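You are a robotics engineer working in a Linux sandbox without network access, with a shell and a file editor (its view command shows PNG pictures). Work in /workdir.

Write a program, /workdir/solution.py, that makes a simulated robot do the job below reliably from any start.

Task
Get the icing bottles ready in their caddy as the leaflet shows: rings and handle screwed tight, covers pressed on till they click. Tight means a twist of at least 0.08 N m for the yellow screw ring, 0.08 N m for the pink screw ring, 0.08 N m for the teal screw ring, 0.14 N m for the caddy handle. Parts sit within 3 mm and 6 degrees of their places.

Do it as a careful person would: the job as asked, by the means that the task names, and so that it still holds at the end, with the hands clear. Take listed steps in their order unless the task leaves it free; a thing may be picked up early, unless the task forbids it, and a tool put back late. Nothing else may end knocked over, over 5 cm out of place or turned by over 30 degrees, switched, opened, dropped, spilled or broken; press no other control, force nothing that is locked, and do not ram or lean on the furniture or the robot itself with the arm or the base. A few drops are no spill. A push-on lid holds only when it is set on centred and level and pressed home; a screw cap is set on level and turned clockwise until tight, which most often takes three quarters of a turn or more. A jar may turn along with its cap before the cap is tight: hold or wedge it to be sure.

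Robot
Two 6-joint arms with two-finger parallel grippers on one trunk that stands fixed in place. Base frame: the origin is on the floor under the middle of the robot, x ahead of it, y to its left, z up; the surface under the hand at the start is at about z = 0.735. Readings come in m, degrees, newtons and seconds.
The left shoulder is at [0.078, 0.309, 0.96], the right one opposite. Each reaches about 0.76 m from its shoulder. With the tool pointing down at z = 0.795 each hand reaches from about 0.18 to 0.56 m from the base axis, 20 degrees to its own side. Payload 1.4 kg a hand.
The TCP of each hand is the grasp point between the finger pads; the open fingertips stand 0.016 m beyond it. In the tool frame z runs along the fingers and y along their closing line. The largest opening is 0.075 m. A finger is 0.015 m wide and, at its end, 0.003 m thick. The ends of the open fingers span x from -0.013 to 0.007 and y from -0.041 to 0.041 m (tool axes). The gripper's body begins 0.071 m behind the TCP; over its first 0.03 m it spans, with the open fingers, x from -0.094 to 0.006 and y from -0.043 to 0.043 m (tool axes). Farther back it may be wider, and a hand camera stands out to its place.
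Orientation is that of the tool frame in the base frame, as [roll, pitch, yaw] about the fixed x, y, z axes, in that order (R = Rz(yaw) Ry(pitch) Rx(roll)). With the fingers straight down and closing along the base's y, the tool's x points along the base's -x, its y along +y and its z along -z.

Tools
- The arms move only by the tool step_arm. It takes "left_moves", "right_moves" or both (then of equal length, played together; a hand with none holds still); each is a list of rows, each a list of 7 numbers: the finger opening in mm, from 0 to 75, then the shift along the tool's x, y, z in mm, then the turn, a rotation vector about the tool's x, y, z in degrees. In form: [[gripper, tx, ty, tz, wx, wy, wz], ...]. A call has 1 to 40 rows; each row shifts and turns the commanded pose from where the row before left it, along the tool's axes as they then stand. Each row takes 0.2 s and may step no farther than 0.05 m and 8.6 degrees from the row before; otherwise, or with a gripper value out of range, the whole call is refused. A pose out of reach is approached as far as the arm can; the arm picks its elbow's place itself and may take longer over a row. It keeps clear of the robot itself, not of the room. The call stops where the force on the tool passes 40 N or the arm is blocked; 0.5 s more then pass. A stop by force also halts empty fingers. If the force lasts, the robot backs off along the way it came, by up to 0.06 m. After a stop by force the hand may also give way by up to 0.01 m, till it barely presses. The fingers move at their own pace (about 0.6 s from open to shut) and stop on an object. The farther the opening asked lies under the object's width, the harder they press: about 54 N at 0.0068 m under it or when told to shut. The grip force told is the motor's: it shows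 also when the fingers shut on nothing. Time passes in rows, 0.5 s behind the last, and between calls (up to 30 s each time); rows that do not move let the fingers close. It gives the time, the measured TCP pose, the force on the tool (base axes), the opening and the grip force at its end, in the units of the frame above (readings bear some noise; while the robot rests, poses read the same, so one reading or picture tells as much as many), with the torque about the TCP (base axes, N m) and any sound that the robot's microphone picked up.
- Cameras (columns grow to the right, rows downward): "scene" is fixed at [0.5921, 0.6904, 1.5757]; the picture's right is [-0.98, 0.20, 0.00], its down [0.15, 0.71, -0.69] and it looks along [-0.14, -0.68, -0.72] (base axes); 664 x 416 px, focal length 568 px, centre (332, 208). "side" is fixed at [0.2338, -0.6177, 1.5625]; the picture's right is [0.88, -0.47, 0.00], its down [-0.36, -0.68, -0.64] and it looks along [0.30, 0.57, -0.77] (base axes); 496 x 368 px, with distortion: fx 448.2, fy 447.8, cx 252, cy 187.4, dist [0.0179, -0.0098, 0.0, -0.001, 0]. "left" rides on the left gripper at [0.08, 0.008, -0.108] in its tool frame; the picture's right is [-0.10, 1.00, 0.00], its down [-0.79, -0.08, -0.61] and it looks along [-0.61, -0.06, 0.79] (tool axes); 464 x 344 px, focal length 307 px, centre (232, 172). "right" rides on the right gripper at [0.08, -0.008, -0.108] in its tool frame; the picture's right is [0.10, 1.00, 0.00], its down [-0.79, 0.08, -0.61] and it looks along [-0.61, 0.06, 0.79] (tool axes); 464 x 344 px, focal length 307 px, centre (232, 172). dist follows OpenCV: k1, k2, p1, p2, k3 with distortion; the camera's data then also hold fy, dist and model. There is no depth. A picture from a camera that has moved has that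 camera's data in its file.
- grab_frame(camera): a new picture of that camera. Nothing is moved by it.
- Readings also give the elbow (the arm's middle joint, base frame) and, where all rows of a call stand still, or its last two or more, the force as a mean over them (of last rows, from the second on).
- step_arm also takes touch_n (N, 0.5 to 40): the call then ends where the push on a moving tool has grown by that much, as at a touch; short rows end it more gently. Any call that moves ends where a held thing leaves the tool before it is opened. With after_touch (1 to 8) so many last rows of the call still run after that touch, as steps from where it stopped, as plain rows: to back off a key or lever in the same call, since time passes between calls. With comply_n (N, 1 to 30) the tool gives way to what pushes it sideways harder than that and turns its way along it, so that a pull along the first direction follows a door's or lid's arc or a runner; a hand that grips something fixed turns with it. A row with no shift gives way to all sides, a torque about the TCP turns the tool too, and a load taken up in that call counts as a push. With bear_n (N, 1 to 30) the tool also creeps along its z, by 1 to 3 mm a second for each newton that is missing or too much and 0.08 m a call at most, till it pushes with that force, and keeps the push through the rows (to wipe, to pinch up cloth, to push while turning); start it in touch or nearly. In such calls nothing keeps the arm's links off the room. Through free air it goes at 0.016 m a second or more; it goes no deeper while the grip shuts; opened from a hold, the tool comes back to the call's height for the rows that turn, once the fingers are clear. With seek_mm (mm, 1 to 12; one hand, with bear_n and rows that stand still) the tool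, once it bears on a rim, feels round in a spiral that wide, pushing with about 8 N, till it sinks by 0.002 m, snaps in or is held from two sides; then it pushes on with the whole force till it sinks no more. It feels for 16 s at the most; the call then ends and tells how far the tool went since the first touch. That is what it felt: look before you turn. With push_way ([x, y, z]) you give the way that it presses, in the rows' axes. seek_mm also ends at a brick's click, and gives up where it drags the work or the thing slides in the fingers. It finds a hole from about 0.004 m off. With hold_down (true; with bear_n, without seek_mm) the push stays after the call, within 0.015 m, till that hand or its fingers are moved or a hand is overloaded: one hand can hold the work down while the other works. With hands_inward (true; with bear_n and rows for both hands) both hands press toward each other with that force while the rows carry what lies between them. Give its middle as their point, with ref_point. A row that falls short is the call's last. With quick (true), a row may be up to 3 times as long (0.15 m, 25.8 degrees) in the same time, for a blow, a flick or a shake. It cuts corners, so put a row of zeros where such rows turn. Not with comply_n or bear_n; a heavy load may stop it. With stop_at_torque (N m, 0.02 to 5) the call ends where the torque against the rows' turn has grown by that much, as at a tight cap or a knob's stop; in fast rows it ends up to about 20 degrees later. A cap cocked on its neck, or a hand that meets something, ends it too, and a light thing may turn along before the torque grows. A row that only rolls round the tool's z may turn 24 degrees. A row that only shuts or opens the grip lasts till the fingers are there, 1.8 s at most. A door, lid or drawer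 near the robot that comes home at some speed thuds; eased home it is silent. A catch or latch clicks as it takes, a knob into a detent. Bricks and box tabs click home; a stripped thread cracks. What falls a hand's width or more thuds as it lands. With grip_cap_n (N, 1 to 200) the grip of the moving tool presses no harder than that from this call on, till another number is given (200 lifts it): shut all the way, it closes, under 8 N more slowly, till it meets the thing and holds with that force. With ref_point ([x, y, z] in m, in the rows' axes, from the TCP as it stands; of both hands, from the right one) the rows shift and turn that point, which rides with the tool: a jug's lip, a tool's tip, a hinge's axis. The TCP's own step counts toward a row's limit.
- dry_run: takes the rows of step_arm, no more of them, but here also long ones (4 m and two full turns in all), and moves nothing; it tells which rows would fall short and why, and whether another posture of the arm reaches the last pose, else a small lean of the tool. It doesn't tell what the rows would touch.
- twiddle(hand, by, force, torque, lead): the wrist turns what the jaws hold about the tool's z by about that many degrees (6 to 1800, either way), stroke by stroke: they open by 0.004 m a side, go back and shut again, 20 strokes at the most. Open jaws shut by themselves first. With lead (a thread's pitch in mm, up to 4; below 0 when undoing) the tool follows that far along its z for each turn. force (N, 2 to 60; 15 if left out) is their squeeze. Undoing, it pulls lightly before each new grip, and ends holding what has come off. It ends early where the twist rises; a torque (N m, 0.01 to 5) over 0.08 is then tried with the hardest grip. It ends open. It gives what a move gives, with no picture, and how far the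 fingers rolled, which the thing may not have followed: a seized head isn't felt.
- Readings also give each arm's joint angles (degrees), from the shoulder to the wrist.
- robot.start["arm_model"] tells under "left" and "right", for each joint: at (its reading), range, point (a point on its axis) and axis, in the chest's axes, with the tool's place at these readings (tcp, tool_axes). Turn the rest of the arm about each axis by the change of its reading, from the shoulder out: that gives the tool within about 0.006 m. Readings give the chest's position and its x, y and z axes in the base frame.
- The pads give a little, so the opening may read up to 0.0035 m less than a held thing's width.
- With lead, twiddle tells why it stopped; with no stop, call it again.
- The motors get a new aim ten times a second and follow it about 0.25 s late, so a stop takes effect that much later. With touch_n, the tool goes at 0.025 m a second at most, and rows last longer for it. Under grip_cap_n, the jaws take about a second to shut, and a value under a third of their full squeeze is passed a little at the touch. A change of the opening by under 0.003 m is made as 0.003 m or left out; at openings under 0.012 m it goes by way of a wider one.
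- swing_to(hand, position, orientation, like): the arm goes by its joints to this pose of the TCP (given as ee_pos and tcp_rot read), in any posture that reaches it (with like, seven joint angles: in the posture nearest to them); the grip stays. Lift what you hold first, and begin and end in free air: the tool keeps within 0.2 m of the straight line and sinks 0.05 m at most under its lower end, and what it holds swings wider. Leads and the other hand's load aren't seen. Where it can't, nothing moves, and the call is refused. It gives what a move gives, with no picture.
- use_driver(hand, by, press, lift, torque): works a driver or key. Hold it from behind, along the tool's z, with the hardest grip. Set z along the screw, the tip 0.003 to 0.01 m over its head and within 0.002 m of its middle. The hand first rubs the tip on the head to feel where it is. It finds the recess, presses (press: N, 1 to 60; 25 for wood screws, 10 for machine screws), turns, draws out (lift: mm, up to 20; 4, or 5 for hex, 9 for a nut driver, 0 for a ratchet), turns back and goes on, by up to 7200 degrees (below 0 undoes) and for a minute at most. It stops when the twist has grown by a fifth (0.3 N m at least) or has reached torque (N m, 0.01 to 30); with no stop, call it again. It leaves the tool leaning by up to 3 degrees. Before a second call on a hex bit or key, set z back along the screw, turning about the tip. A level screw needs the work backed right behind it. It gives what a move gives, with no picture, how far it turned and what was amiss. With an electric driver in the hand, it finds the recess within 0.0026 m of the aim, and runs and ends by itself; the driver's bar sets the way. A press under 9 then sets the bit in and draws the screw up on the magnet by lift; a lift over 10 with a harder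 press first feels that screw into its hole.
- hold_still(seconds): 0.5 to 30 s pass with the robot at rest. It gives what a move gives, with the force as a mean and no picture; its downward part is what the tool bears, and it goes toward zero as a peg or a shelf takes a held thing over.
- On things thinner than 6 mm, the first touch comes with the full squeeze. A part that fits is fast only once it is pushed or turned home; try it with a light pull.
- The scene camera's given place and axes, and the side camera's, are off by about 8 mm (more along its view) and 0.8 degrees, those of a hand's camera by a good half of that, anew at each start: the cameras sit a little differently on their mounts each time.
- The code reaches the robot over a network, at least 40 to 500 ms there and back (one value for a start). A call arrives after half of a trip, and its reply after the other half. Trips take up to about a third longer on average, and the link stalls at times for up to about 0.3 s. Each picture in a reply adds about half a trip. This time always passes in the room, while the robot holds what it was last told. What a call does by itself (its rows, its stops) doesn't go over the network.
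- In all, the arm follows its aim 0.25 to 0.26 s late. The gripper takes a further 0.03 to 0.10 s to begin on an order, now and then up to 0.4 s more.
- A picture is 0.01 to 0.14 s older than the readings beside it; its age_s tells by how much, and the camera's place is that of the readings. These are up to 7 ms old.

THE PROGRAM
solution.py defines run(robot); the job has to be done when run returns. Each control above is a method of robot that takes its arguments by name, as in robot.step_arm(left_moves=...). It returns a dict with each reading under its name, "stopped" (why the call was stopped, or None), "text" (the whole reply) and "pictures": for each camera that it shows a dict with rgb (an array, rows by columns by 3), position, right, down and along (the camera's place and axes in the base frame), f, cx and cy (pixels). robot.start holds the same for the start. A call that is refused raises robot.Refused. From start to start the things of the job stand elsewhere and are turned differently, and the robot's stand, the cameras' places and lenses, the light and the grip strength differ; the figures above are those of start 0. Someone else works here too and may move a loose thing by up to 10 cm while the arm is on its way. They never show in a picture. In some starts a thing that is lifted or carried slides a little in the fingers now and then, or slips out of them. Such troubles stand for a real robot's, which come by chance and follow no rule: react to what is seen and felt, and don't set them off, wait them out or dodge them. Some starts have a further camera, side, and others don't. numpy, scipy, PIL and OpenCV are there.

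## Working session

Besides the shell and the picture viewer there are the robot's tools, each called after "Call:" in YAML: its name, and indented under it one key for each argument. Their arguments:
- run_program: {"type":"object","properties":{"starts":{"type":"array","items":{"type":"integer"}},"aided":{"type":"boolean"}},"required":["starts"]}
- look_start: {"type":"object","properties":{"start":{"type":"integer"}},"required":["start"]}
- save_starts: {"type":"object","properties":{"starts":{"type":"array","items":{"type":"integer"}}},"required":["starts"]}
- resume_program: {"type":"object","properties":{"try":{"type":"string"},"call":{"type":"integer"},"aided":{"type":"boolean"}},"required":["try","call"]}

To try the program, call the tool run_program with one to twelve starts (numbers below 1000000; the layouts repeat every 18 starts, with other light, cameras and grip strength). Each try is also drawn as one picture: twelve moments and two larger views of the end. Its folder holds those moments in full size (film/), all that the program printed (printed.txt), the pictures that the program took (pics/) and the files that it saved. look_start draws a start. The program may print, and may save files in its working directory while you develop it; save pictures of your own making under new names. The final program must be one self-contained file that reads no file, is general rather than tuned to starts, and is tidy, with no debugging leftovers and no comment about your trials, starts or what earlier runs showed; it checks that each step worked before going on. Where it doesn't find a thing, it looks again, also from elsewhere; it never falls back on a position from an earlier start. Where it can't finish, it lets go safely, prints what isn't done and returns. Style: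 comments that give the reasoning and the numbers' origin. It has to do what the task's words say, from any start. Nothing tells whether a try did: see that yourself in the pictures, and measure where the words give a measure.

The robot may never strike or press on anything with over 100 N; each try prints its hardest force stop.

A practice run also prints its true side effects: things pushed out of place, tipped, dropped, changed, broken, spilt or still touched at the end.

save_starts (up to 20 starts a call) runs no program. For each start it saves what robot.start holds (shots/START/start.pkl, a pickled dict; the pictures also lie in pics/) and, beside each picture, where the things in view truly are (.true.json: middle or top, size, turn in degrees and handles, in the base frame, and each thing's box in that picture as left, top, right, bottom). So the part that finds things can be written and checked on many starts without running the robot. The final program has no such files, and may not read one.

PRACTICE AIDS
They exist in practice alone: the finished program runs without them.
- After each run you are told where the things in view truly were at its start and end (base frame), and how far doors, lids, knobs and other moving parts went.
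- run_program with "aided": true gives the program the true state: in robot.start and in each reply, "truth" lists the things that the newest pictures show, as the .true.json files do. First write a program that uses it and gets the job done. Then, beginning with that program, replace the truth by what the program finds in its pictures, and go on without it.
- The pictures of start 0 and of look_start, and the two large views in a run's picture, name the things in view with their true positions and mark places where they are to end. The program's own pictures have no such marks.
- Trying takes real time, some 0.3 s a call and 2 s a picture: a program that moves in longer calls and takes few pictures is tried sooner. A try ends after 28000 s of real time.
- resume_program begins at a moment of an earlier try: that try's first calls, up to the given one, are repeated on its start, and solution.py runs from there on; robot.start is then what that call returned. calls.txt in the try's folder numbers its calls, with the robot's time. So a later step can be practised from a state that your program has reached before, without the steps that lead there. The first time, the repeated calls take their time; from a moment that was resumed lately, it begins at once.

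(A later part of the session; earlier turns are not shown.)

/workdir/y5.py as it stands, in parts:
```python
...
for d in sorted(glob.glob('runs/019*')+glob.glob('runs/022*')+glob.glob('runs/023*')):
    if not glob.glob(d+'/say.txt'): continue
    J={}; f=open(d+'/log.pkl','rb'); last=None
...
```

```bash
cd /workdir && grep -H -E 'TROUBLE|  find ' runs/01[6-9]*/say.txt runs/02*/say.txt | sed 's/runs\///; s/\/say.txt//' | cut -c1-230 | head -90; cat src/f_find.py
```

```text
016_start0:TROUBLE the pink bottle is not where it was [None, None] [0.1 1.8 0.0] y37 t0 foot 0
016_start0:  find pink bottle [('0.37', 0, array([642.9,  81.3, 785.6])), ('0.07', 1, array([671.3,  64.2, 757.0])), ('0.06', 1, array([673.6,  99.3, 756.9]))] [0.1 1.8 0.0] y37 t0 foot 0
016_start0:TROUBLE the left arm was stopped on its way: stopped in row 6 (left hand): the held thing left the tool; the commanded pose is now the measured one ['stopped in row 6 (left hand): the held thing left the tool; the comma
016_start0:  find teal bottle [('0.43', 1, array([535.3, 231.9, 756.9])), ('0.07', 0, array([515.7, 226.4, 786.0])), ('0.06', 1, array([726.7,  75.1, 757.0]))] [-77.1 -33.3  29.0] y-146 t90 foot 0
016_start0:TROUBLE the nozzle is not where it was [None, 'stopped in row 2 (right hand): the held thing left the tool; the commanded pose is now the measured one'] [ 6.1 -6.6 -2.1] y55 t15 foot -1
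016_start0:  find nozzle [('0.55', 0, array([ 709.4, -291.7,  751.9])), ('0.32', 1, array([ 453.0, -575.5,  743.2])), ('0.29', 1, array([ 525.8, -574.5,  743.2]))] [ 2.1 -6.6 -0.1] y54 t0 foot 0
016_start0:TROUBLE the right arm was stopped on its way: stopped in row 4 (right hand): the held thing left the tool; the commanded pose is now the measured one [None, 'stopped in row 4 (right hand): the held thing left the tool; 
016_start0:  find cover [('0.15', 0, array([ 375.8, -421.1,  745.1])), ('0.13', 0, array([ 393.9, -428.4,  745.2])), ('0.01', 0, array([ 234.9, -304.5,  745.2]))] [  26.1 -137.2   -0.8] y19 t97 foot -2
016_start0:  find cover [('0.14', 0, array([ 389.7, -412.5,  745.2])), ('0.11', 0, array([ 748.0, -400.1,  745.2])), ('0.01', 0, array([ 231.1, -309.8,  745.2]))] [  26.1 -137.2   -0.8] y19 t97 foot -2
016_start0:  find cover [('0.27', 1, array([365.0, 300.2, 750.5])), ('0.17', 0, array([481.7, 296.9, 745.2])), ('0.14', 0, array([461.8, 297.0, 745.2]))] [  26.1 -137.2   -0.8] y19 t97 foot -2
016_start0:TROUBLE the cover was not found again [None, None] [  26.1 -137.2   -0.8] y19 t97 foot -2
016_start0:TROUBLE no way was found to take the cover to its place [None, None] [  26.1 -137.2   -0.8] y19 t97 foot -2
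016_start0:TROUBLE no way was found to take the cover to its place [None, None] [  26.1 -137.2   -0.8] y19 t97 foot -2
016_start0:TROUBLE no way was found to take the cover to its place [None, None] [  26.1 -137.2   -0.8] y19 t97 foot -2
016_start0:TROUBLE no way was found to take the cover to its place [None, None] [  26.1 -137.2   -0.8] y19 t97 foot -2
016_start0:TROUBLE no way was found to take the cover to its place [None, None] [  26.1 -137.2   -0.8] y19 t97 foot -2
016_start0:TROUBLE no way was found to take the cover to its place [None, None] [  26.1 -137.2   -0.8] y19 t97 foot -2
016_start1:TROUBLE no clear way for the right arm [None, None] [-1.3  0.0 -0.2] y-8 t87 foot -7
016_start1:TROUBLE no clear way for the right arm [None, None] [-1.3  0.0 -0.2] y-8 t87 foot -7
016_start1:TROUBLE no clear way for the right arm [None, None] [-1.3  0.0 -0.2] y-8 t87 foot -7
016_start1:TROUBLE no clear way for the right arm [None, None] [-1.3  0.0 -0.2] y-8 t87 foot -7
016_start1:TROUBLE no clear way for the right arm [None, None] [-1.3  0.0 -0.2] y-8 t87 foot -7
016_start1:TROUBLE no clear way for the right arm [None, None] [-1.3  0.0 -0.2] y-8 t87 foot -7
016_start1:TROUBLE no clear way for the right arm [None, None] [-1.3  0.0 -0.2] y-8 t87 foot -7
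016_start1:TROUBLE no clear way for the right arm [None, None] [-1.3  0.0 -0.2] y-8 t87 foot -7
016_start10:TROUBLE the handle is not where it was [None, None] [32.1  9.3 73.6] y58 t87 foot 20
016_start10:TROUBLE the handle is not where it was [None, None] [31.6  9.2 73.5] y58 t87 foot 20
016_start10:TROUBLE the handle is not where it was [None, None] [31.6  9.3 73.5] y58 t87 foot 20
016_start10:TROUBLE the handle is not where it was [None, None] [31.9  9.5 73.6] y58 t87 foot 20
016_start10:TROUBLE the handle is not where it was [None, None] [31.9  9.8 73.6] y58 t87 foot 20
016_start10:TROUBLE the handle is not where it was [None, None] [31.9  9.6 73.6] y58 t87 foot 20
016_start10:TROUBLE the handle is not where it was [None, None] [31.9  9.6 73.6] y58 t87 foot 20
016_start10:TROUBLE the handle is not where it was [None, None] [31.9  9.5 73.6] y58 t87 foot 20
016_start11:TROUBLE the left arm was stopped on its way: stopped in row 6 (left hand): the held thing left the tool; the commanded pose is now the measured one ['stopped in row 6 (left hand): the held thing left the tool; the comm
016_start11:  find pink bottle [('0.33', 1, array([328.0,  62.0, 756.8])), ('0.08', 0, array([317.0,  76.3, 786.0]))] [ 9.5 69.7 29.0] y-26 t90 foot 0
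016_start11:TROUBLE the pink bottle is not where it was [None, None] [ 6.2  2.4 -0.3] y12 t90 foot 0
016_start11:  find pink bottle [('0.33', 1, array([320.0,  60.8, 756.8])), ('0.09', 0, array([317.4,  71.3, 786.0]))] [ 6.2  2.4 -0.3] y12 t90 foot 0
016_start11:TROUBLE the yellow ring is not where it was [None, None] [-4.5 59.5  0.1] y-144 t0 foot 0
016_start11:  find yellow ring [('0.67', 0, array([633.8,  28.7, 742.7])), ('0.01', 2, array([750.6,  90.2, 751.2])), ('0.01', 2, array([ 763.2, -137.7,  751.2]))] [-4.5 59.5  0.1] y-144 t0 foot 0
016_start11:TROUBLE the teal ring is not where it was [None, None] [-6.6  1.0 -2.4] y6 t4 foot 100
016_start11:TROUBLE the teal ring is not where it was [None, None] [-7.2 -0.4 -2.5] y6 t4 foot 100
016_start11:TROUBLE the teal ring is not where it was [None, None] [-7.6  0.4 -2.5] y6 t4 foot 100
016_start11:TROUBLE the teal ring is not where it was [None, None] [-6.6 -1.2 -2.4] y6 t4 foot 100
016_start11:TROUBLE the handle did not go in [None, None] [ 0.4  0.8 -2.3] y178 t1 foot 50
016_start11:TROUBLE the handle did not go in [None, None] [ 0.2 -1.5 -0.4] y-161 t1 foot 49
016_start11:TROUBLE the handle did not go in [None, None] [ 0.5  0.7 -0.9] y-180 t1 foot 52
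016_start11:TROUBLE the handle did not go in [None, None] [ 0.3 -1.4 -0.0] y-169 t1 foot 52
016_start11:TROUBLE the handle did not go in [None, None] [ 0.6 -1.2 -0.5] y-169 t1 foot 54
016_start11:TROUBLE the handle did not go in [None, None] [ 0.8 -1.9  0.3] y-170 t1 foot 52
016_start11:TROUBLE the handle did not go in [None, None] [ 0.5 -0.7 -0.3] y-170 t1 foot 53
016_start11:TROUBLE the handle did not go in [None, None] [ 1.3 -1.6 -1.0] y-170 t1 foot 55
016_start12:TROUBLE the teal bottle is not where it was [None, None] [ 0.0  1.0 -0.1] y156 t0 foot 0
016_start12:  find teal bottle [('0.33', 0, array([628.2,  27.5, 785.8])), ('0.12', 1, array([652.3,   5.5, 757.0])), ('0.06', 1, array([656.1,  48.5, 757.0]))] [ 0.0  1.0 -0.1] y156 t0 foot 0
016_start12:TROUBLE the nozzle is not where it was [None, None] [-20.7 -73.6  -0.2] y30 t0 foot 0
016_start12:  find nozzle [('0.58', 0, array([ 450.5, -176.8,  751.9])), ('0.24', 1, array([ 442.4, -437.4,  743.2])), ('0.22', 1, array([ 463.5, -466.8,  743.2]))] [-20.7 -73.6  -0.2] y30 t0 foot 0
016_start12:TROUBLE the left arm was stopped on its way: None [None, None] [-0.1 -1.2  0.4] y151 t3 foot 152
016_start12:TROUBLE the left arm was stopped on its way: None [None, None] [-0.6 -0.5  0.4] y151 t3 foot 151
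016_start12:TROUBLE the left arm was stopped on its way: None [None, None] [-0.4 -1.1  0.6] y151 t3 foot 152
016_start12:TROUBLE the left arm was stopped on its way: None [None, None] [-1.0 -0.5  0.4] y151 t3 foot 153
016_start12:TROUBLE the left arm was stopped on its way: None [None, None] [-1.1 -1.2 -0.3] y151 t3 foot 152
016_start12:TROUBLE the left arm was stopped on its way: None [None, None] [ 0.2 -1.9  0.3] y151 t3 foot 153
016_start12:TROUBLE the left arm was stopped on its way: None [None, None] [-0.9 -0.5  0.1] y151 t3 foot 152
016_start12:TROUBLE the left arm was stopped on its way: None [None, None] [-0.6 -0.9 -0.1] y151 t3 foot 153
016_start3:TROUBLE the handle is not where it was [None, None] [ 8.4  4.7 -0.2] y180 t87 foot -11
016_start3:  find handle [('0.55', 0, array([280.5, -87.9, 746.9])), ('0.10', 0, array([197.1,  19.4, 746.7])), ('0.10', 0, array([367.7, 376.5, 746.7]))] [ 8.4  4.7 -0.2] y180 t87 foot -11
016_start3:TROUBLE the brush is not where it was [None, None] [ 3.7  3.8 -2.4] y-89 t5 foot 5
016_start3:  find brush [('0.34', 0, array([334.2, 297.7, 793.5])), ('0.18', 1, array([338.3, 310.7, 740.5])), ('0.14', 1, array([358.3, 269.1, 740.5]))] [ 3.7  3.8 -2.4] y-89 t5 foot 5
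016_start3:TROUBLE the brush did not go in [None, None] [ 2.0 -2.7  1.5] y53 t5 foot 30
016_start3:TROUBLE the brush sits askew [None, None] [ 3.3 -0.7  1.7] y73 t0 foot 8
016_start3:TROUBLE the brush sits askew [None, None] [0.0 3.4 1.5] y72 t0 foot 8
016_start3:TROUBLE the brush sits askew [None, None] [0.2 0.9 1.8] y72 t0 foot 8
016_start3:TROUBLE the brush sits askew [None, None] [-0.5  1.9  1.4] y72 t0 foot 8
016_start3:TROUBLE the brush is not where it was [None, None] [ 2.0 -1.2  1.4] y72 t4 foot 8
016_start3:  find brush [] [ 2.0 -1.2  1.4] y72 t4 foot 8
016_start3:  find brush [] [ 2.0 -1.2  1.4] y72 t4 foot 8
016_start3:  find brush [('0.07', 1, array([697.9, 166.2, 740.5])), ('0.07', 1, array([ 672.0, -497.7,  740.5])), ('0.06', 1, array([714.1, 158.3, 740.5]))] [ 2.0 -1.2  1.4] y72 t4 foot 8
016_start3:TROUBLE the brush was not found again [None, None] [ 2.0 -1.2  1.4] y72 t4 foot 8
016_start4:TROUBLE the handle did not come tight [None, None] [-33.8  67.7  71.7] y50 t113 foot -8
016_start4:TROUBLE the handle is not where it was [None, None] [-33.9  67.8  71.7] y50 t113 foot -8
016_start4:TROUBLE the handle is not where it was [None, None] [-34.5  67.7  71.6] y50 t113 foot -8
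016_start4:TROUBLE the handle is not where it was [None, None] [-34.9  67.9  71.6] y50 t113 foot -8
016_start4:TROUBLE the handle is not where it was [None, None] [-34.8  68.0  71.8] y50 t113 foot -8
016_start4:TROUBLE the handle is not where it was [None, None] [-34.7  68.0  71.8] y50 t113 foot -8
016_start4:TROUBLE the handle is not where it was [None, None] [-34.9  68.0  71.8] y50 t113 foot -8
016_start4:TROUBLE the handle is not where it was [None, None] [-35.2  67.9  71.7] y50 t113 foot -8
016_start5:TROUBLE no way was found to take the handle to its place [None, None] [ 2.3  2.2 -0.2] y-92 t87 foot -7
016_start5:TROUBLE no way was found to take the handle to its place [None, None] [ 2.3  2.2 -0.2] y-92 t87 foot -7
016_start5:TROUBLE no way was found to take the handle to its place [None, None] [ 2.3  2.2 -0.2] y-92 t87 foot -7
016_start5:TROUBLE no way was found to take the handle to its place [None, None] [ 2.3  2.2 -0.2] y-92 t87 foot -7
016_start5:TROUBLE no way was found to take the handle to its place [None, None] [ 2.3  2.2 -0.2] y-92 t87 foot -7
# ---------------------------------------------------------------- finding parts in pictures

# The corners of the part of the table that the arms can reach.
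WORK_AREA = np.array([(0.12, -0.62), (0.86, 0.62)])


def shows(pic, look, uv):
    """0 to 1: how much the picture has of a look at some pixels."""
    return pick(pic.map(look), uv) / 255 * ((uv > 0) & (uv < pic.size - 1)).all(-1)


def marks_seen(pic, part, poses):
    """For each of many poses, 0 to 1: how well the picture bears out the part's marks."""
    return np.mean([shows(pic, look, pic.project(apply(poses, points))[0]).mean(1) for look, points in part.marks], 0)


def patches(pic, part, rest):
    """Places on the table where a patch in the picture has the colour and about the size of the part."""
    look, points = part.marks[0]
    points = apply(RESTS[part.kind][rest][0], points)
    size = norm(points[:, None] - points).max()
    mask = cv2.morphologyEx((pic.map(look) > 128).astype(np.uint8), cv2.MORPH_CLOSE, np.ones((3, 3)))
    _, _, stats, centres = cv2.connectedComponentsWithStats(mask)
    places = pic.on_level(centres, TABLE_Z + points[:, Z].mean())
    depth = pic.project(places)[1]
    span = stats[:, 2:4].max(1) * depth / pic.f / size
    good = ((stats[:, 4] >= 5) & (depth < 0.65) & (span > 0.35) & (span < 2.2)
            & (places[:, :2] > WORK_AREA[0]).all(1) & (places[:, :2] < WORK_AREA[1]).all(1))
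    return places[good][in_sight(pic, places[good], pic.hiders)]


def guesses(pictures, part, rest, place):
    """The few spots near a place where the part's marks fit best, each turned in a clearly different way."""
    local, period = RESTS[part.kind][rest]
    points = apply(local, part.marks[0][1])
    centre = points.mean(0)
    far = max(norm((apply(local, marks) - centre)[:, :2]).max() for _, marks in part.marks)
    steps = np.linspace(-1, 1, 11) * (0.006 + 0.15 * norm(points - centre).max())
    x, y, yaw = grid(place[X] + steps, place[Y] + steps, np.arange(0, period * DEG + 1e-6, min(15 * DEG, 0.005 / far)))
    spots = shift(x, y, TABLE_Z) @ turn(Z, yaw) @ shift(*-centre[:2])
    score = np.mean([marks_seen(pic, part, spots @ local) for pic in pictures], 0)
    enough, period = max(0.35, score.max() - 0.12), max(period, 1) * DEG
    for _ in range(4):
        best = score.argmax()
        if score[best] >= enough:
            yield spots[best]
        score = score * (np.abs(wrap(yaw - yaw[best], period)) > period / 9)


def proof(pic, part, support, others):
    """0 to 1: how well a picture agrees with the part's outline and with each of its marks, and shows the table round it."""
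    P, N, _ = outline(pic, part, others)
    if len(P) < 16:
        return 0.0
    uv, depth = pic.project(apply(part.T, P))
    beyond = uv + N * np.maximum(4, 4 * MM * pic.f / depth)[:, None]
    bare = in_sight(pic, pic.on_level(beyond, TABLE_Z), [part] + list(others) + pic.hiders)
    ground = np.max([shows(pic, look, beyond) for look in ["table", "glare"] + ["brown"] * (part.kind == "brush")], 0)
    around = (ground[bare].sum() + 1) / (bare.sum() + 2)
    marks = [shows(pic, look, pic.project(apply(part.T, points))[0]).mean() + 0.05 for look, points in part.marks]
    return (support.mean() * np.prod(marks) ** (1 / len(marks))) ** 0.5 * around


def stands_free(pictures, part, others):
    """0 to 1: whether the pictures together show bare table all round a part, as they don't round a bit of a big thing."""
    line = np.vstack([lathe([(radius + 7 * MM, TABLE_Z)], 24, (x, y)) for x, y, _, radius in carried(part.T, part.balls)])
    posts = [post for each in [part] + list(others) for post in each.posts]
    line = line[gap_to_posts(np.column_stack([line, 0 * line[:, X]])[:, None], posts) > 6 * MM]
    bare = np.max([shows(pic, "table", pic.project(line)[0]) for pic in pictures], 0)
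    return min(1, (bare.sum() + 1) / (0.9 * len(bare) + 1)) ** 2


def candidates(pictures, kind, colour, others, rests=(0,)):
    """Every distinct thing in the pictures that might be such a part, as (proof, part), the best first."""
    found, probe = [], Part(kind, colour)
    for rest in rests:
        seen = [(pic, place) for pic in pictures for place in patches(pic, probe, rest)
                if not any(covers(other, place) for other in others)]
        seen.sort(key=lambda entry: norm(entry[0].eye - entry[1]))
        while seen:
            same = [norm(place - seen[0][1]) < 0.012 + 0.1 * probe.width for _, place in seen]
            group = [entry for entry, near in zip(seen, same) if near][:3]
            seen = [entry for entry, near in zip(seen, same) if not near]
            for spot in guesses([pic for pic, _ in group], probe, rest, np.mean([place for _, place in group], 0)):
                part = Part(kind, colour).lay(spot, rest)
                fit([(pic, part) for pic, _ in group], others, (6, 3))
                views = [pic for pic in pictures if in_sight(pic, apply(part.T, part.marks[0][1]), pic.hiders).mean() > 0.5]
                pairs = [(pic, part) for pic in sorted(views, key=lambda pic: norm(pic.eye - part.middle))[:6]]
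                proofs = [proof(pic, part, support, others) for (pic, _), support in zip(pairs, fit(pairs, others, (3,)))]
                free = stands_free(views, part, others) if views and kind not in ("caddy", "bottle", "brush") else 1
                found.append((free * np.mean(sorted(proofs)[-2:] or 0), part))
    distinct = []
    for score, part in sorted(found, key=lambda entry: -entry[0]):
        if all(norm(part.middle - old.middle) > 0.018 for _, old in distinct):
            distinct.append((score, part))
    return distinct


def covers(part, place):
    """Whether a place lies within the part's footprint. The brush's includes the near end of its stand."""
    stand = 34 * MM * (part.kind == "brush" and part.rest == 0)
    return gap_to_posts(np.array([[place[X], place[Y], TABLE_Z, 0]]), part.posts) < stand
```

```bash
cd /workdir && cat src/g_survey.py
```

```text
# ---------------------------------------------------------------- getting to know the robot and the table

# How far each joint may be off its reading (deg). Together they turn the hand by the 2 to 6 degrees that the task states.
JOINT_ERRORS = np.radians([0.6, 0.5, 0.9, 1.8, 1.5, 2.5])
# The leaflet's parts besides the caddy: kind, colour and number. The plainest come first, as they rule out places for the rest.
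KIT = ([("bottle", colour, 1) for colour in POCKETS] + [("brush", None, 1), ("handle", None, 1)]
       + [("ring", colour, 1) for colour in POCKETS] + [("cover", None, 3), ("nozzle", None, 3)])
# The least proof that counts as having found a part: over what glints and other things score, about half of a clear find.
ENOUGH = {"caddy": 0.3, "bottle": 0.2, "brush": 0.17, "handle": 0.25, "ring": 0.33, "cover": 0.33, "nozzle": 0.3}
# The corners of the part of the table that the cameras are pointed at; their pictures take in the rim round it.
SEARCH_AREA = (0.2, -0.5), (0.79, 0.51)
# The mesh of the table's map.
CELL = 4 * MM


def cells_in(low, high, spacing):
    """A mesh of points on the table."""
    return np.column_stack(grid(np.arange(low[X], high[X], spacing), np.arange(low[Y], high[Y], spacing), TABLE_Z))


def in_order(arm, postures):
    """The postures, each time the one nearest to where the arm is."""
    postures = list(postures)
    while postures:
        yield postures.pop(int(np.argmin([np.abs(q - arm.q).max() for q in postures])))


def covering_views(room, cells, count, used=()):
    """For each free arm, postures whose pictures together show the cells well, each from several places and none as in used."""
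    x, y, z, heading, lean = grid(np.arange(0.2, 0.6, 0.05), np.arange(-0.5, 0.51, 0.06), (0.95, 0.99, 1.04),
                                  np.arange(-75, 76, 25) * DEG, np.arange(-40, 21, 15) * DEG)
    options, cameras = [], []
    free = [arm for arm in room.arms if not arm.load]
    for arm in free:
        q = arm.chain.ik(shift(x, y, z) @ leaning(heading, lean))
        q = q[arm.chain.joint_room(q) > 5 * DEG]
        q = q[room.clearance(arm, q) > room.margin]
        options += [(arm, posture) for posture in q]
        cameras.append(arm.chain.fk(q) @ arm.camera.local)
    cameras = np.vstack(cameras)
    eyes, Q = cameras[:, :3, 3], apply(inv(cameras), cells)
    u, v = np.moveaxis(Q[..., :2] / np.maximum(Q[..., 2:], MM) * 307, -1, 0)
    # Shut fingers hide a wedge that begins 40 pixels above the picture's middle.
    worth = (np.abs(u) < 210) & (np.abs(v) < 150) & (np.abs(u) > 0.66 * (v + 65))
    worth = worth * ramp(-norm(Q), -0.55, -0.3) * ramp((eyes[:, Z:] - TABLE_Z) / norm(Q), 0.4, 0.7)
    need, fresh, chosen = np.ones(len(cells)), np.ones(len(eyes)), []
    for eye in used:
        fresh *= 0.5 + 0.5 * ramp(norm(eyes - eye), 0.02, 0.08)
    for _ in range(count):
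        best = (worth @ need ** 2 * fresh).argmax()
        need *= 1 - 0.5 * worth[best]
        fresh *= 0.4 + 0.6 * ramp(norm(eyes - eyes[best]), 0.02, 0.1)
        chosen.append(options[best])
    return {arm: [q for owner, q in chosen if owner is arm] for arm in free}


def look_over(room, cells, count, used=(), finger_pictures=None):
    """Pictures that show the cells. With finger_pictures, a few with the fingers apart are added to that list."""
    pictures = []
    for arm, postures in covering_views(room, cells, count, used).items():
        openings = [] if finger_pictures is None else [60 * MM, 12 * MM, 28 * MM, 44 * MM, FULL_OPENING]
        for q in in_order(arm, postures):
            room.travel(arm, q)
            if openings:
                arm.set_fingers(openings.pop())
                finger_pictures.append((arm.snap(), arm.tool))
            if arm.opening > 0:
                arm.set_fingers(0)
            pictures.append(arm.snap())
    return pictures


def look_round(room, arm, target):
    """Seven pictures of a place from postures that differ as much as they can in every joint."""
    q, eyes = room.views(arm, target, 100, np.arange(0.24, 0.45, 0.03))
    distance = norm(eyes - target)
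    zenith = np.arccos((eyes - target)[:, Z] / distance)
    chosen = []
    for _ in range(7):
        novelty = np.min([np.abs(q - old).sum(1) for old in chosen], 0) if chosen else -2 * zenith
        chosen.append(q[(3 * distance - 0.7 * novelty + 4 * np.maximum(zenith - 55 * DEG, 0)).argmin()])
    pictures = []
    for posture in in_order(arm, chosen):
        room.travel(arm, posture)
        pictures.append(arm.snap())
    return pictures


def caddy_in(pictures):
    """The caddy as the one picture that shows it best has it, or None."""
    found = [entry for pic in pictures for entry in candidates([pic], "caddy", None, [])[:1]]
    score, caddy = max(found, key=lambda entry: entry[0], default=(0, None))
    return caddy if score > ENOUGH["caddy"] else None


def adjust(room, pairs, others, reaches):
    """Fit the arms' and cameras' errors together with the parts' places."""
    for arm in room.arms:
        arm.chain.sigma = JOINT_ERRORS
        arm.camera.expect(2, 0.4)
    support = fit(pairs + room.finger_pairs, others, reaches)
    for arm in room.arms:
        arm.chain.sigma = np.zeros(6)
        arm.camera.expect()
    return support[:len(pairs)]


def sighting(pic, caddy):
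    """The pixel at which the caddy's middle truly shows, from the shift of its outline that best encloses brown."""
    P, N, K = outline(pic, caddy)
    uv, N = pic.project(apply(caddy.T, P[K == 0]))[0], N[K == 0]
    moves = np.column_stack(grid(*[np.arange(-100, 101, 4)] * 2))
    score = sum(np.sign(inset) * shows(pic, "brown", uv - inset * N + moves[:, None]).sum(1) for inset in (-12, -5, 5, 12))
    return pic.project(caddy.middle)[0] + moves[score.argmax()]


def adjust_roughly(room, views, caddy):
    """Bring the caddy's middle to where it shows. The joints may be off by more than a fit to edges can make up."""
    spot, seen = caddy.parent.local, np.array([sighting(pic, caddy) for pic in views])

    def misses(errors):
        for arm, own in zip(room.arms, errors[2:].reshape(2, 6)):
            arm.chain.correct(own * JOINT_ERRORS - arm.chain.zero)
        caddy.parent.local = shift(*errors[:2] * 0.03) @ spot
        # A sighting is good to about 4 pixels, or else quite wrong.
        miss = (np.array([pic.project(caddy.middle)[0] for pic in views]) - seen) / 4
        return np.r_[(miss / (1 + norm(miss)[:, None] ** 2) ** 0.25).ravel(), errors]

    misses(least_squares(misses, np.zeros(14)).x)


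def calibrate(room, pictures):
    """Find the caddy, and from it how each arm's joints are off. Returns the caddy and its pictures."""
    for _ in range(3):
        caddy = caddy_in(pictures[::-1][:30])
        # With no caddy in sight yet, the middle of the table is looked at from all sides.
        target = caddy.middle if caddy else np.r_[WORK_AREA.mean(0), TABLE_Z]
        views = [pic for arm in room.arms for pic in look_round(room, arm, target)]
        caddy, pictures = caddy_in(views), pictures + views
        if caddy:
            adjust_roughly(room, views, caddy)
            adjust_roughly(room, views, caddy)
            caddy = caddy_in(views)
        if caddy:
            caddy.parent.expect((30, 30, 0.3), (0, 0, 8))
            support = adjust(room, [(pic, caddy) for pic in views], (), (20, 14, 10, 6, 6, 3, 2))
            # For each arm, most pictures have to bear the fit out well.
            if np.median(np.reshape([s.mean() if len(s) else 0 for s in support], (2, -1)), 1).min() > 0.27:
                caddy.parent.expect((4, 4, 0.3), (0, 0, 3))
                return caddy, views
    raise Trouble("the caddy was not found")


def best_views(pictures, part, others, count):
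    """The nearest pictures that show a part."""
    seen = [pic for pic in pictures if in_sight(pic, part.middle[None], pic.hiders + [p for p in others if p is not part])[0]]
    return sorted(seen, key=lambda pic: norm(pic.eye - part.middle))[:count]


def find_kit(pictures, caddy):
    """The parts that the pictures show, the names of those they don't, and the places of finds that are in doubt."""
    parts, missing, doubtful = [caddy], [], []
    for kind, colour, count in KIT:
        # Things of another kit lie farther off, so of two likely finds the one nearer to the caddy is preferred.
        found = sorted(((score - max(0, norm(part.middle - caddy.middle) - 0.42), part)
                        for score, part in candidates(pictures, kind, colour, parts)), key=lambda entry: -entry[0])
        scores = [score for score, _ in found] + [0] * (count + 1)
        if scores[count - 1] < 1.25 * max(ENOUGH[kind], scores[count]):
            doubtful += [part.middle for _, part in found[count - 1:count + 1]]
        say('  kit', kind, colour, ' '.join('%.2f' % s for s in scores[:count + 1]))
        taken = [part for score, part in found[:count] if score > ENOUGH[kind]]
        parts += taken
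        missing += [Part(kind, colour).name] * (count - len(taken))
    return parts, missing, doubtful


def map_table(room, pictures):
    """Note where the table is free, and put posts where something stands that is no part of the job."""
    cells = cells_in(*WORK_AREA, CELL)
    shape = len(set(cells[:, X])), len(set(cells[:, Y]))
    bare = np.zeros(len(cells))
    for pic in pictures:
        uv, depth = pic.project(cells)
        bare = np.maximum(bare, shows(pic, "table", uv) * (depth > 0.1) * (depth < 0.7))
    posts = [post for part in room.parts if part.kind != "brush" for post in part.posts]
    under_parts = gap_to_posts(np.column_stack([cells, 0 * bare])[:, None], posts) < 10 * MM
    free = cv2.morphologyEx(((bare > 0.6) | under_parts).reshape(shape).astype(np.uint8), cv2.MORPH_CLOSE, np.ones((3, 3)))
    _, labels, stats, _ = cv2.connectedComponentsWithStats(cv2.morphologyEx(free, cv2.MORPH_OPEN, np.ones((5, 5))))
    free = (labels == 1 + stats[1:, 4].argmax()).astype(np.uint8)
    room.free_table = CELL * cv2.distanceTransform(np.pad(free, 1), cv2.DIST_L2, 5)[1:-1, 1:-1]
    table = cv2.fillConvexPoly(0 * free, cv2.convexHull(cv2.findNonZero(np.uint8(room.free_table > 0.025))), 1)
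    clutter = cv2.morphologyEx(cv2.dilate(table, np.ones((5, 5))) * (1 - free), cv2.MORPH_OPEN, np.ones((3, 3)))
    room.fixtures = []
    for contour in cv2.findContours(clutter, cv2.RETR_EXTERNAL, cv2.CHAIN_APPROX_SIMPLE)[0]:
        corners = WORK_AREA[0] + CELL * cv2.boxPoints(cv2.minAreaRect(contour))[:, ::-1]
        short, long = sorted(corners[[1, 3]] - corners[0], key=norm)
        middle, half = corners.mean(0), (long - unit(long) * norm(short) * 0.8) / 2
        # The leaflets lie behind the far wall. Of the rest the brush's stand is the tallest near the parts, at 36 mm.
        if middle[X] < 0.72:
            room.fixtures.append((*(middle - half), *(middle + half), norm(short) / 2 + CELL / 2, TABLE_Z + 0.038))


def survey(room):
    """Calibrate, find every part and map the table. Returns the names of the parts that weren't found."""
    cells, room.finger_pairs = cells_in(*SEARCH_AREA, 0.03), []
    pictures = look_over(room, cells, 18, finger_pictures=room.finger_pairs)
    for arm in room.arms:
        own = [pic for pic in pictures if pic.frame.frame is arm.camera]
        arm.gain = white_balance(own)
        for pic in own:
            pic.gain = np.float32(arm.gain)
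    fit(room.finger_pairs, reaches=(30, 20, 12, 8, 5, 3, 2))
    caddy, views = calibrate(room, pictures)
    pictures += views
    # What is missing or in doubt is looked for again, from places not yet used.
    for attempt in range(4):
        with held_fast(pic.frame.parent for pic in pictures):
            room.parts, missing, doubtful = find_kit(pictures, caddy)
        if attempt == 3 or not missing and (attempt or not doubtful):
            break
        if doubtful:
            pictures += look_over(room, np.array(doubtful), len(doubtful) + 2, [pic.eye for pic in pictures])
        if missing:
            pictures += look_over(room, cells, 10, [pic.eye for pic in pictures])
    pairs = [(pic, part) for part in room.parts for pic in best_views(pictures, part, room.parts, 14 if part is caddy else 5)]
    adjust(room, pairs, room.parts, (4, 3, 2))
    map_table(room, pictures)
    room.margin = 25 * MM
    return missing
```

```bash
cd /workdir && cat src/b_vis.py
```

```text
# ---------------------------------------------------------------- shapes, frames and fitting them to pictures

class Piece:
    """A bit of a part (corners in mm): a convex solid, a flat rim that faces one way, or an open line.

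    look tells what lies inside its outline: "any", "dark" (darker than outside), a colour, or None if it only hides.
    """

    def __init__(self, corners, look, facing=None, line=False):
        self.corners, self.look, self.facing, self.line = np.asarray(corners, float) * MM, look, facing, line
        self.middle = self.corners.mean(0)
        self.radius = norm(self.corners - self.middle).max()
        solid = facing is None and not line
        self.planes = np.unique(ConvexHull(self.corners).equations.round(5), axis=0) if solid else None


def lathe(profile, n=32, at=(0, 0)):
    """Points on rings round an upright axis, each ring given as (radius, z)."""
    angles = np.arange(n) * 2 * math.pi / n
    return [(at[0] + r * math.cos(a), at[1] + r * math.sin(a), z) for r, z in profile for a in angles]


def octagons(profile, at=(0, 0)):
    """The corners of level squares with cut corners, each given as (half width, cut, z)."""
    return [(at[0] + sx * a, at[1] + sy * b, z) for half, cut, z in profile for sx in (-1, 1) for sy in (-1, 1)
            for a, b in ((half, half - cut), (half - cut, half))]


def twists_of(T):
    """Motion (shift at the origin, turn) per shift along and turn about each of a pose's own axes."""
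    R = T[:3, :3]
    return np.block([[R, np.cross(T[:3, 3], R.T).T], [np.zeros((3, 3)), R]])


class Frame:
    """A pose relative to a parent, and how far it may be off."""

    def __init__(self, local, parent=None, shape=(), mm=0, deg=0):
        self.local, self.parent, self.shape = local, parent, shape
        self.expect(mm, deg)

    def expect(self, mm=0, deg=0):
        """Let fits move the frame by about so much, along and about its own axes, from where it is now."""
        self.prior = self.local
        self.sigma = np.r_[np.broadcast_to(mm, 3) * MM, np.broadcast_to(deg, 3) * DEG]

    @property
    def T(self):
        return self.local if self.parent is None else self.parent.T @ self.local

    def unknowns(self):
        """What can move this frame, each with the motion (shift at the origin, turn) that its six numbers give."""
        return (self.parent.unknowns() if self.parent else []) + ([(self, twists_of(self.T))] if self.sigma.any() else [])

    def offset(self):
        return step_of(inv(self.prior) @ self.local)

    def correct(self, step):
        self.local = self.local @ nudge(step)


@contextmanager
def held_fast(frames):
    """Keep fits from moving these frames for a while."""
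    saved = [(frame, frame.sigma) for frame in frames]
    for frame, _ in saved:
        frame.sigma = np.zeros(6)
    try:
        yield
    finally:
        for frame, sigma in saved:
            frame.sigma = sigma


class Rider:
    """A frame as it rode on its parent at one moment; all riders of a frame share its relative pose."""

    def __init__(self, frame, parent):
        self.frame, self.parent, self.shape = frame, parent, frame.shape

    @property
    def T(self):
        return self.parent.T @ self.frame.local

    def unknowns(self):
        return self.parent.unknowns() + ([(self.frame, twists_of(self.T))] if self.frame.sigma.any() else [])


class TrueChain(Chain):
    """An arm as it truly stands: each joint is some degrees off its reading, by an amount that fits can find.

    Pictures of known places show the tool's position to be read rightly in one posture, with the hand pointing down
    ahead of the shoulder, whatever these amounts are. So they come with a shift of the whole arm that cancels them there.
    """

    def __init__(self, side):
        super().__init__(side)
        self.plain, self.sigma = Chain(side), np.zeros(6)
        self.tcp = self.tcp + (0, 0, 2.7 * MM)
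        self.stand = self.base @ nudge([1.3 * MM, 0, -1.6 * MM, -0.12 * DEG * side, -0.87 * DEG, 0])
        self.gauge = shift(0.393, -0.291 * side, 0.97) @ TOOL_DOWN
        self.gauge_q = self.plain.ik(self.gauge)
        self.correct(np.zeros(6))

    def offset(self):
        return self.zero

    def correct(self, step):
        self.zero = self.zero + step
        error = self.plain.fk(self.gauge_q + self.zero)[:3, 3] - self.gauge[:3, 3]
        self.base = shift(*-error) @ self.stand
        self.base_shift = -self.plain.jacobian(self.gauge_q, self.gauge[:3, 3]) * np.repeat([1, 0], 3)[:, None]

    def joint_room(self, q):
        """How far the nearest joint is from its limit, or the elbow from straight (rad); below 0 if out of reach."""
        # The wrist's pitch lags more and more over the last degrees of its range, so these don't count.
        room = np.minimum(q - LOW, HIGH - 5 * DEG * (np.arange(6) == PITCH) - q).min(-1)
        # The shift doesn't make the arm any longer, so the elbow may truly be straighter than it reads.
        turret, shoulder, elbow = np.moveaxis((q + self.zero)[..., :PITCH], -1, 0)
        out, up = (UPPER * part(shoulder) + FORE * part(shoulder + elbow - FORE_BEND) for part in (np.sin, np.cos))
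        wrist = np.stack([out * np.cos(turret), out * np.sin(turret) * self.side, up], -1) + (self.base - self.stand)[:3, 3]
        bend = np.minimum(q[..., ELBOW] - FORE_BEND - 8 * DEG, bend_for(norm(wrist)) - 5 * DEG)
        return np.nan_to_num(np.minimum(room, bend / 2), nan=-1.0)


class Posture:
    """The tool's pose at given joint angles; it can be a frame's parent."""

    def __init__(self, chain, q):
        self.chain, self.q, self.zero = chain, q, None

    @property
    def T(self):
        if self.zero is not self.chain.zero:
            self.zero, self.tool = self.chain.zero, self.chain.fk(self.q)
        return self.tool

    def unknowns(self):
        return [(self.chain, self.chain.twists(self.q) + self.chain.base_shift)] if self.chain.sigma.any() else []


# Colours are told by a = ln(red/green), b = ln(green/blue), by how red a wood is (a - 0.71 b) and by ln(brightness), once
# the picture is balanced so that the table reads TABLE_COLOUR. The ranges enclose pixels sampled from each material.
TABLE_COLOUR = np.array([200.0, 165.0, 115.0])
ANY = (-9, 9)
COLOURS = {
    "table": ((0.06, 0.3), (0.235, 0.5), (-0.15, -0.005), (4.6, 9)),
    "glare": ((0, 0.3), (0.1, 0.5), (-9, 0.02), (5.25, 9)),
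    "brown": ((0.15, 0.45), (0.16, 0.5), (0, 0.2), (3.4, 5.35)),
    "yellow": ((-0.05, 0.32), (0.6, 9), ANY, (4, 9)),
    "pink": ((0.28, 9), (-0.2, 0.19), (0.2, 9), (4.3, 9)),
    "teal": ((-9, -0.25), (-0.02, 0.4), ANY, (3.6, 9)),
    "blue": ((-9, -0.12), (-0.6, -0.06), ANY, (3.4, 9)),
    "white": ((-0.08, 0.11), (-0.08, 0.19), ANY, (4.75, 9)),
    "grey": ((-0.1, 0.2), (-0.12, 0.255), ANY, (4.1, 9)),
}


def ramp(value, low, high):
    """0 up to low, 1 from high on, rising evenly between."""
    return np.clip((value - low) / (high - low), 0, 1)


def tones(rgb):
    """The four measures of COLOURS. The 8 that is added keeps the grain of dark pixels from counting as a hue."""
    red, green, blue = np.moveaxis(np.log(rgb + 8), -1, 0)
    return red - green, green - blue, red - 1.71 * green + 0.71 * blue, np.maximum(np.maximum(red, green), blue)


def likeness(tone, look):
    """0 to 1: how well tones lie within a colour's ranges, whose borders are blurred by about the pixels' noise."""
    like = 1.0
    for value, (low, high), soft in zip(tone, COLOURS[look], (0.03, 0.03, 0.02, 0.12)):
        like = like * ramp(np.minimum(value - low, high - value), -soft, soft)
    return like


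def white_balance(pictures):
    """The gains that give the table, the commonest bright orange in the pictures, its known hue."""
    rgb = np.vstack([pic.rgb[::4, ::4].reshape(-1, 3) for pic in pictures]).astype(np.float32)
    a, b, _, bright = tones(rgb)
    wood = (np.abs(a - 0.18) < 0.13) & (np.abs(b - 0.35) < 0.14) & (bright > 5.05) & (rgb.max(1) < 250)
    gain = TABLE_COLOUR / np.median(rgb[wood], 0) if wood.sum() > 500 else np.ones(3)
    return gain / gain.mean()


class Picture:
    """A picture and the frame of the camera that took it. hiders are the bodies that ride before that camera."""

    def __init__(self, data, frame, hiders=(), gain=(1, 1, 1)):
        self.frame, self.hiders, self.gain, self.maps = frame, list(hiders), np.float32(gain), {}
        self.f = data["f"]
        self.centre = np.array([data["cx"], data["cy"]]) - 0.5
        self.rgb = cv2.GaussianBlur(np.asarray(data["rgb"], np.uint8), (0, 0), 0.6)
        self.size = np.array(self.rgb.shape[1::-1])

    def map(self, look):
        """For each pixel, 0 to 255: how much it is of a colour, an "edge", or a dark "spot"."""
        if look not in self.maps:
            rgb = self.rgb * self.gain
            shade = np.log(rgb.mean(2) + 25)
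            if look == "edge":
                like = ramp(np.hypot(*np.gradient(cv2.GaussianBlur(shade, (0, 0), 1.0))), 0.015, 0.09)
            elif look == "spot":
                like = ramp(cv2.morphologyEx(shade, cv2.MORPH_BLACKHAT, np.ones((11, 11))), 0.12, 0.36)
            else:
                like = likeness(tones(cv2.GaussianBlur(rgb, (0, 0), 0.6)), look)
            self.maps[look] = (255 * like).astype(np.uint8)
        return self.maps[look]

    @property
    def eye(self):
        return self.frame.T[:3, 3]

    def project(self, points):
        """The pixels and the depths of points."""
        Q = apply(inv(self.frame.T), points)
        return Q[..., :2] / np.maximum(Q[..., 2:], MM) * self.f + self.centre, Q[..., 2]

    def ray(self, uv):
        xy = (np.asarray(uv, float) - self.centre) / self.f
        return np.concatenate([xy, np.ones(xy.shape[:-1] + (1,))], -1) @ self.frame.T[:3, :3].T

    def on_level(self, uv, z):
        """Where the sight lines of pixels meet a level plane."""
        way = self.ray(uv)
        return self.eye + way * ((z - self.eye[Z]) / way[..., Z:])

    def sample(self, uv):
        return pick(self.rgb, uv) * self.gain


def pick(image, uv):
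    """The image's values at any array of places. OpenCV takes them in rows of limited length."""
    flat = uv.reshape(-1, 2).astype(np.float32)
    rows = np.pad(flat, ((0, -len(flat) % 256 or 256), (0, 0))).reshape(-1, 256, 2)
    values = cv2.remap(image, rows, None, cv2.INTER_LINEAR, borderMode=cv2.BORDER_REPLICATE)
    return values.reshape((-1,) + image.shape[2:])[:len(flat)].reshape(uv.shape[:-1] + image.shape[2:]).astype(np.float32)


def hidden_by(piece, eyes, points, grow):
    """Which of the sight lines from the eyes to the points (in the piece's frame) pass through the piece."""
    eyes, length = np.broadcast_to(eyes, points.shape), norm(points - eyes)
    way = (points - eyes) / length[:, None]
    along = np.clip((way * (piece.middle - eyes)).sum(1), 0, length)
    near = norm(eyes + way * along[:, None] - piece.middle) < piece.radius + grow
    hidden = np.zeros(len(points), bool)
    if near.any():
        normals = piece.planes[:, :3].T
        slope = way[near] @ normals
        cut = (grow - eyes[near] @ normals - piece.planes[:, 3]) / np.where(np.abs(slope) < 1e-9, 1e-9, slope)
        enter = np.where(slope < 0, cut, 0).max(1).clip(0)
        leave = np.where(slope >= 0, cut, np.inf).min(1)
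        hidden[near] = enter < np.minimum(leave, length[near] - MM - 3 * max(grow, 0))
    return hidden


def unhidden(eyes, points, bodies, grow):
    """Which sight lines pass all the bodies with some room to spare."""
    eyes, clear = np.broadcast_to(eyes, points.shape), np.ones(len(points), bool)
    for body in bodies:
        into = inv(body.T)
        for piece in body.shape:
            if piece.planes is not None and clear.any():
                clear[clear] = ~hidden_by(piece, apply(into, eyes[clear]), apply(into, points[clear]), grow)
    return clear


def in_sight(pic, points, others):
    """Which points lie in the picture with none of the other bodies before them."""
    uv, depth = pic.project(points)
    keep = (depth > 0.01) & (uv > 3).all(1) & (uv < pic.size - 4).all(1)
    keep[keep] = unhidden(pic.eye, points[keep], others, 1.2 * MM)
    return keep


def outline(pic, body, others=(), spacing=2.0):
    """Visible outline points of a body in its own frame, their outward normals in the picture, their piece numbers."""
    T = body.T
    eye = apply(inv(T), pic.eye)
    P, N, K = [np.zeros((0, 3))], [np.zeros((0, 2))], [np.zeros(0, int)]
    for k, piece in enumerate(body.shape):
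        # Lines are the edges of a hand as its own camera sees them.
        if (piece.look is None or piece.line != (body in pic.hiders)
                or piece.facing is not None and unit(eye - piece.middle) @ piece.facing < 0.15):
            continue
        uv, depth = pic.project(apply(T, piece.corners))
        if depth.min() < 0.01 or (uv.max(0) < 0).any() or (uv.min(0) > pic.size).any():
            continue
        if piece.line:
            a = np.arange(len(uv) - 1)
            b = a + 1
        else:
            a = cv2.convexHull(uv.astype(np.float32), returnPoints=False).ravel()
            b = np.roll(a, -1)
        edge = uv[b] - uv[a]
        length = norm(edge) + 1e-9
        run = np.r_[0, np.cumsum(length)]
        s = np.arange(spacing / 2, run[-1], max(spacing, run[-1] / 160))
        i = np.searchsorted(run, s) - 1
        t = ((s - run[i]) / length[i])[:, None]
        t = t * depth[a[i], None] / (t * depth[a[i], None] + (1 - t) * depth[b[i], None])
        points = piece.corners[a[i]] * (1 - t) + piece.corners[b[i]] * t
        seen = np.ones(len(s), bool)
        # A rim lies in its body's surface, so it is tested a little above that.
        probe = points if piece.facing is None else points + piece.facing * 1.5 * MM
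        for own in body.shape:
            if own is not piece and own.planes is not None and not piece.line:
                seen &= ~hidden_by(own, eye, probe, -0.1 * MM)
        P.append(points[seen])
        N.append((np.column_stack([edge[i, 1], -edge[i, 0]]) / length[i, None])[seen])
        K.append(np.full(seen.sum(), k))
    P, N, K = np.vstack(P), np.vstack(N), np.concatenate(K)
    keep = in_sight(pic, apply(T, P), [other for other in list(others) + pic.hiders if other is not body])
    return P[keep], N[keep], K[keep]


def edges_near(pic, body, uv, N, K, reach):
    """Along each outline normal, in half pixels: where the picture has edges, and how much each is like the part's."""
    s = np.arange(-reach - 2.5, reach + 2.6, 0.5)
    line = uv[:, None] + N[:, None] * s[None, :, None]
    across = np.column_stack([N[:, 1], -N[:, 0]])[:, None]
    colour = sum(pic.sample(line + across * k) for k in (-1, 0, 1)) / 3
    change = (colour[:, 2:] - colour[:, :-2])[:, 4:-4]
    slope = norm(change)
    contrast = slope / (colour.mean(2)[:, 5:-5] + 40)
    # Wood grain and noise stay under a contrast of about 0.07.
    weight = contrast ** 2 / (contrast ** 2 + 0.07 ** 2) * (0.7 + 0.5 * np.minimum(contrast, 0.6))
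    looks = np.array([piece.look for piece in body.shape])[K]
    for look in set(looks):
        rows = looks == look
        if look == "dark":
            weight[rows] *= change[rows].sum(2) > 0
        elif look != "any":
            like = likeness(tones(colour[rows]), look)
            weight[rows] *= 0.1 + 0.9 * np.clip(like[:, :-10] - 0.8 * like[:, 10:], 0, 1)
    before, here, after = slope[:, :-2], slope[:, 1:-1], slope[:, 2:]
    fraction = np.clip(0.5 * (before - after) / np.minimum(before - 2 * here + after, -1e-9), -1, 1)
    return s[6:-6] + 0.5 * fraction, ((here >= before) & (here > after)) * weight[:, 1:-1]


def fit(pairs, others=(), reaches=(10, 6, 3, 2)):
    """Move all uncertain frames until each (picture, body) outline lies on the picture's edges.

    Edges are looked for within each reach (pixels) in turn. Returns for each pair how well each point is borne out, 0 to 1.
    """
    index = {}
    for pic, body in pairs:
        for unknown, _ in pic.frame.unknowns() + body.unknowns():
            index.setdefault(unknown, 6 * len(index))
    sigma = np.concatenate([np.zeros(0)] + [unknown.sigma for unknown in index])
    support = [np.zeros(0)] * len(pairs)
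    for reach in reaches:
        seen = []
        for i, (pic, body) in enumerate(pairs):
            P, N, K = outline(pic, body, others)
            support[i] = np.zeros(0)
            if len(P) >= 3:
                uv = pic.project(apply(body.T, P))[0]
                seen.append((i, P, N, uv) + edges_near(pic, body, uv, N, K, reach + 1))
        for width in np.maximum(reach * np.array([0.6, 0.4, 0.3]), 0.6):
            H, pulls = np.eye(len(sigma)), np.zeros(len(sigma))
            for i, P, N, first_uv, at, score in seen:
                pic, body = pairs[i]
                points = apply(body.T, P)
                uv, depth = pic.project(points)
                miss = at - ((uv - first_uv) * N).sum(1)[:, None]
                like = score / (1 + (miss / width) ** 2) ** 2
                best = np.arange(len(like)), like.argmax(1)
                support[i] = like[best]
                rate = np.column_stack([N, -(N * (uv - pic.centre)).sum(1) / pic.f]) * (pic.f / depth)[:, None]
                rate = rate @ pic.frame.T[:3, :3].T
                rate = np.hstack([rate, np.cross(points, rate)])
                moves = np.zeros((6, len(sigma)))
                for sign, frame in ((1, body), (-1, pic.frame)):
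                    for unknown, twists in frame.unknowns():
                        moves[:, index[unknown]:index[unknown] + 6] += sign * twists
                moves *= sigma
                # Neighbouring points share their errors, so four of them count as one.
                weight = support[i] / (4 * max(0.6, width / 2) ** 2)
                H += moves.T @ (rate.T @ (rate * weight[:, None])) @ moves
                pulls += moves.T @ (rate.T @ (weight * miss[best]))
            if index:
                off = np.concatenate([unknown.offset() for unknown in index]) / np.where(sigma > 0, sigma, np.inf)
                step = np.linalg.solve(H, pulls - off) * sigma
                for unknown, k in index.items():
                    unknown.correct(step[k:k + 6])
    return support
```

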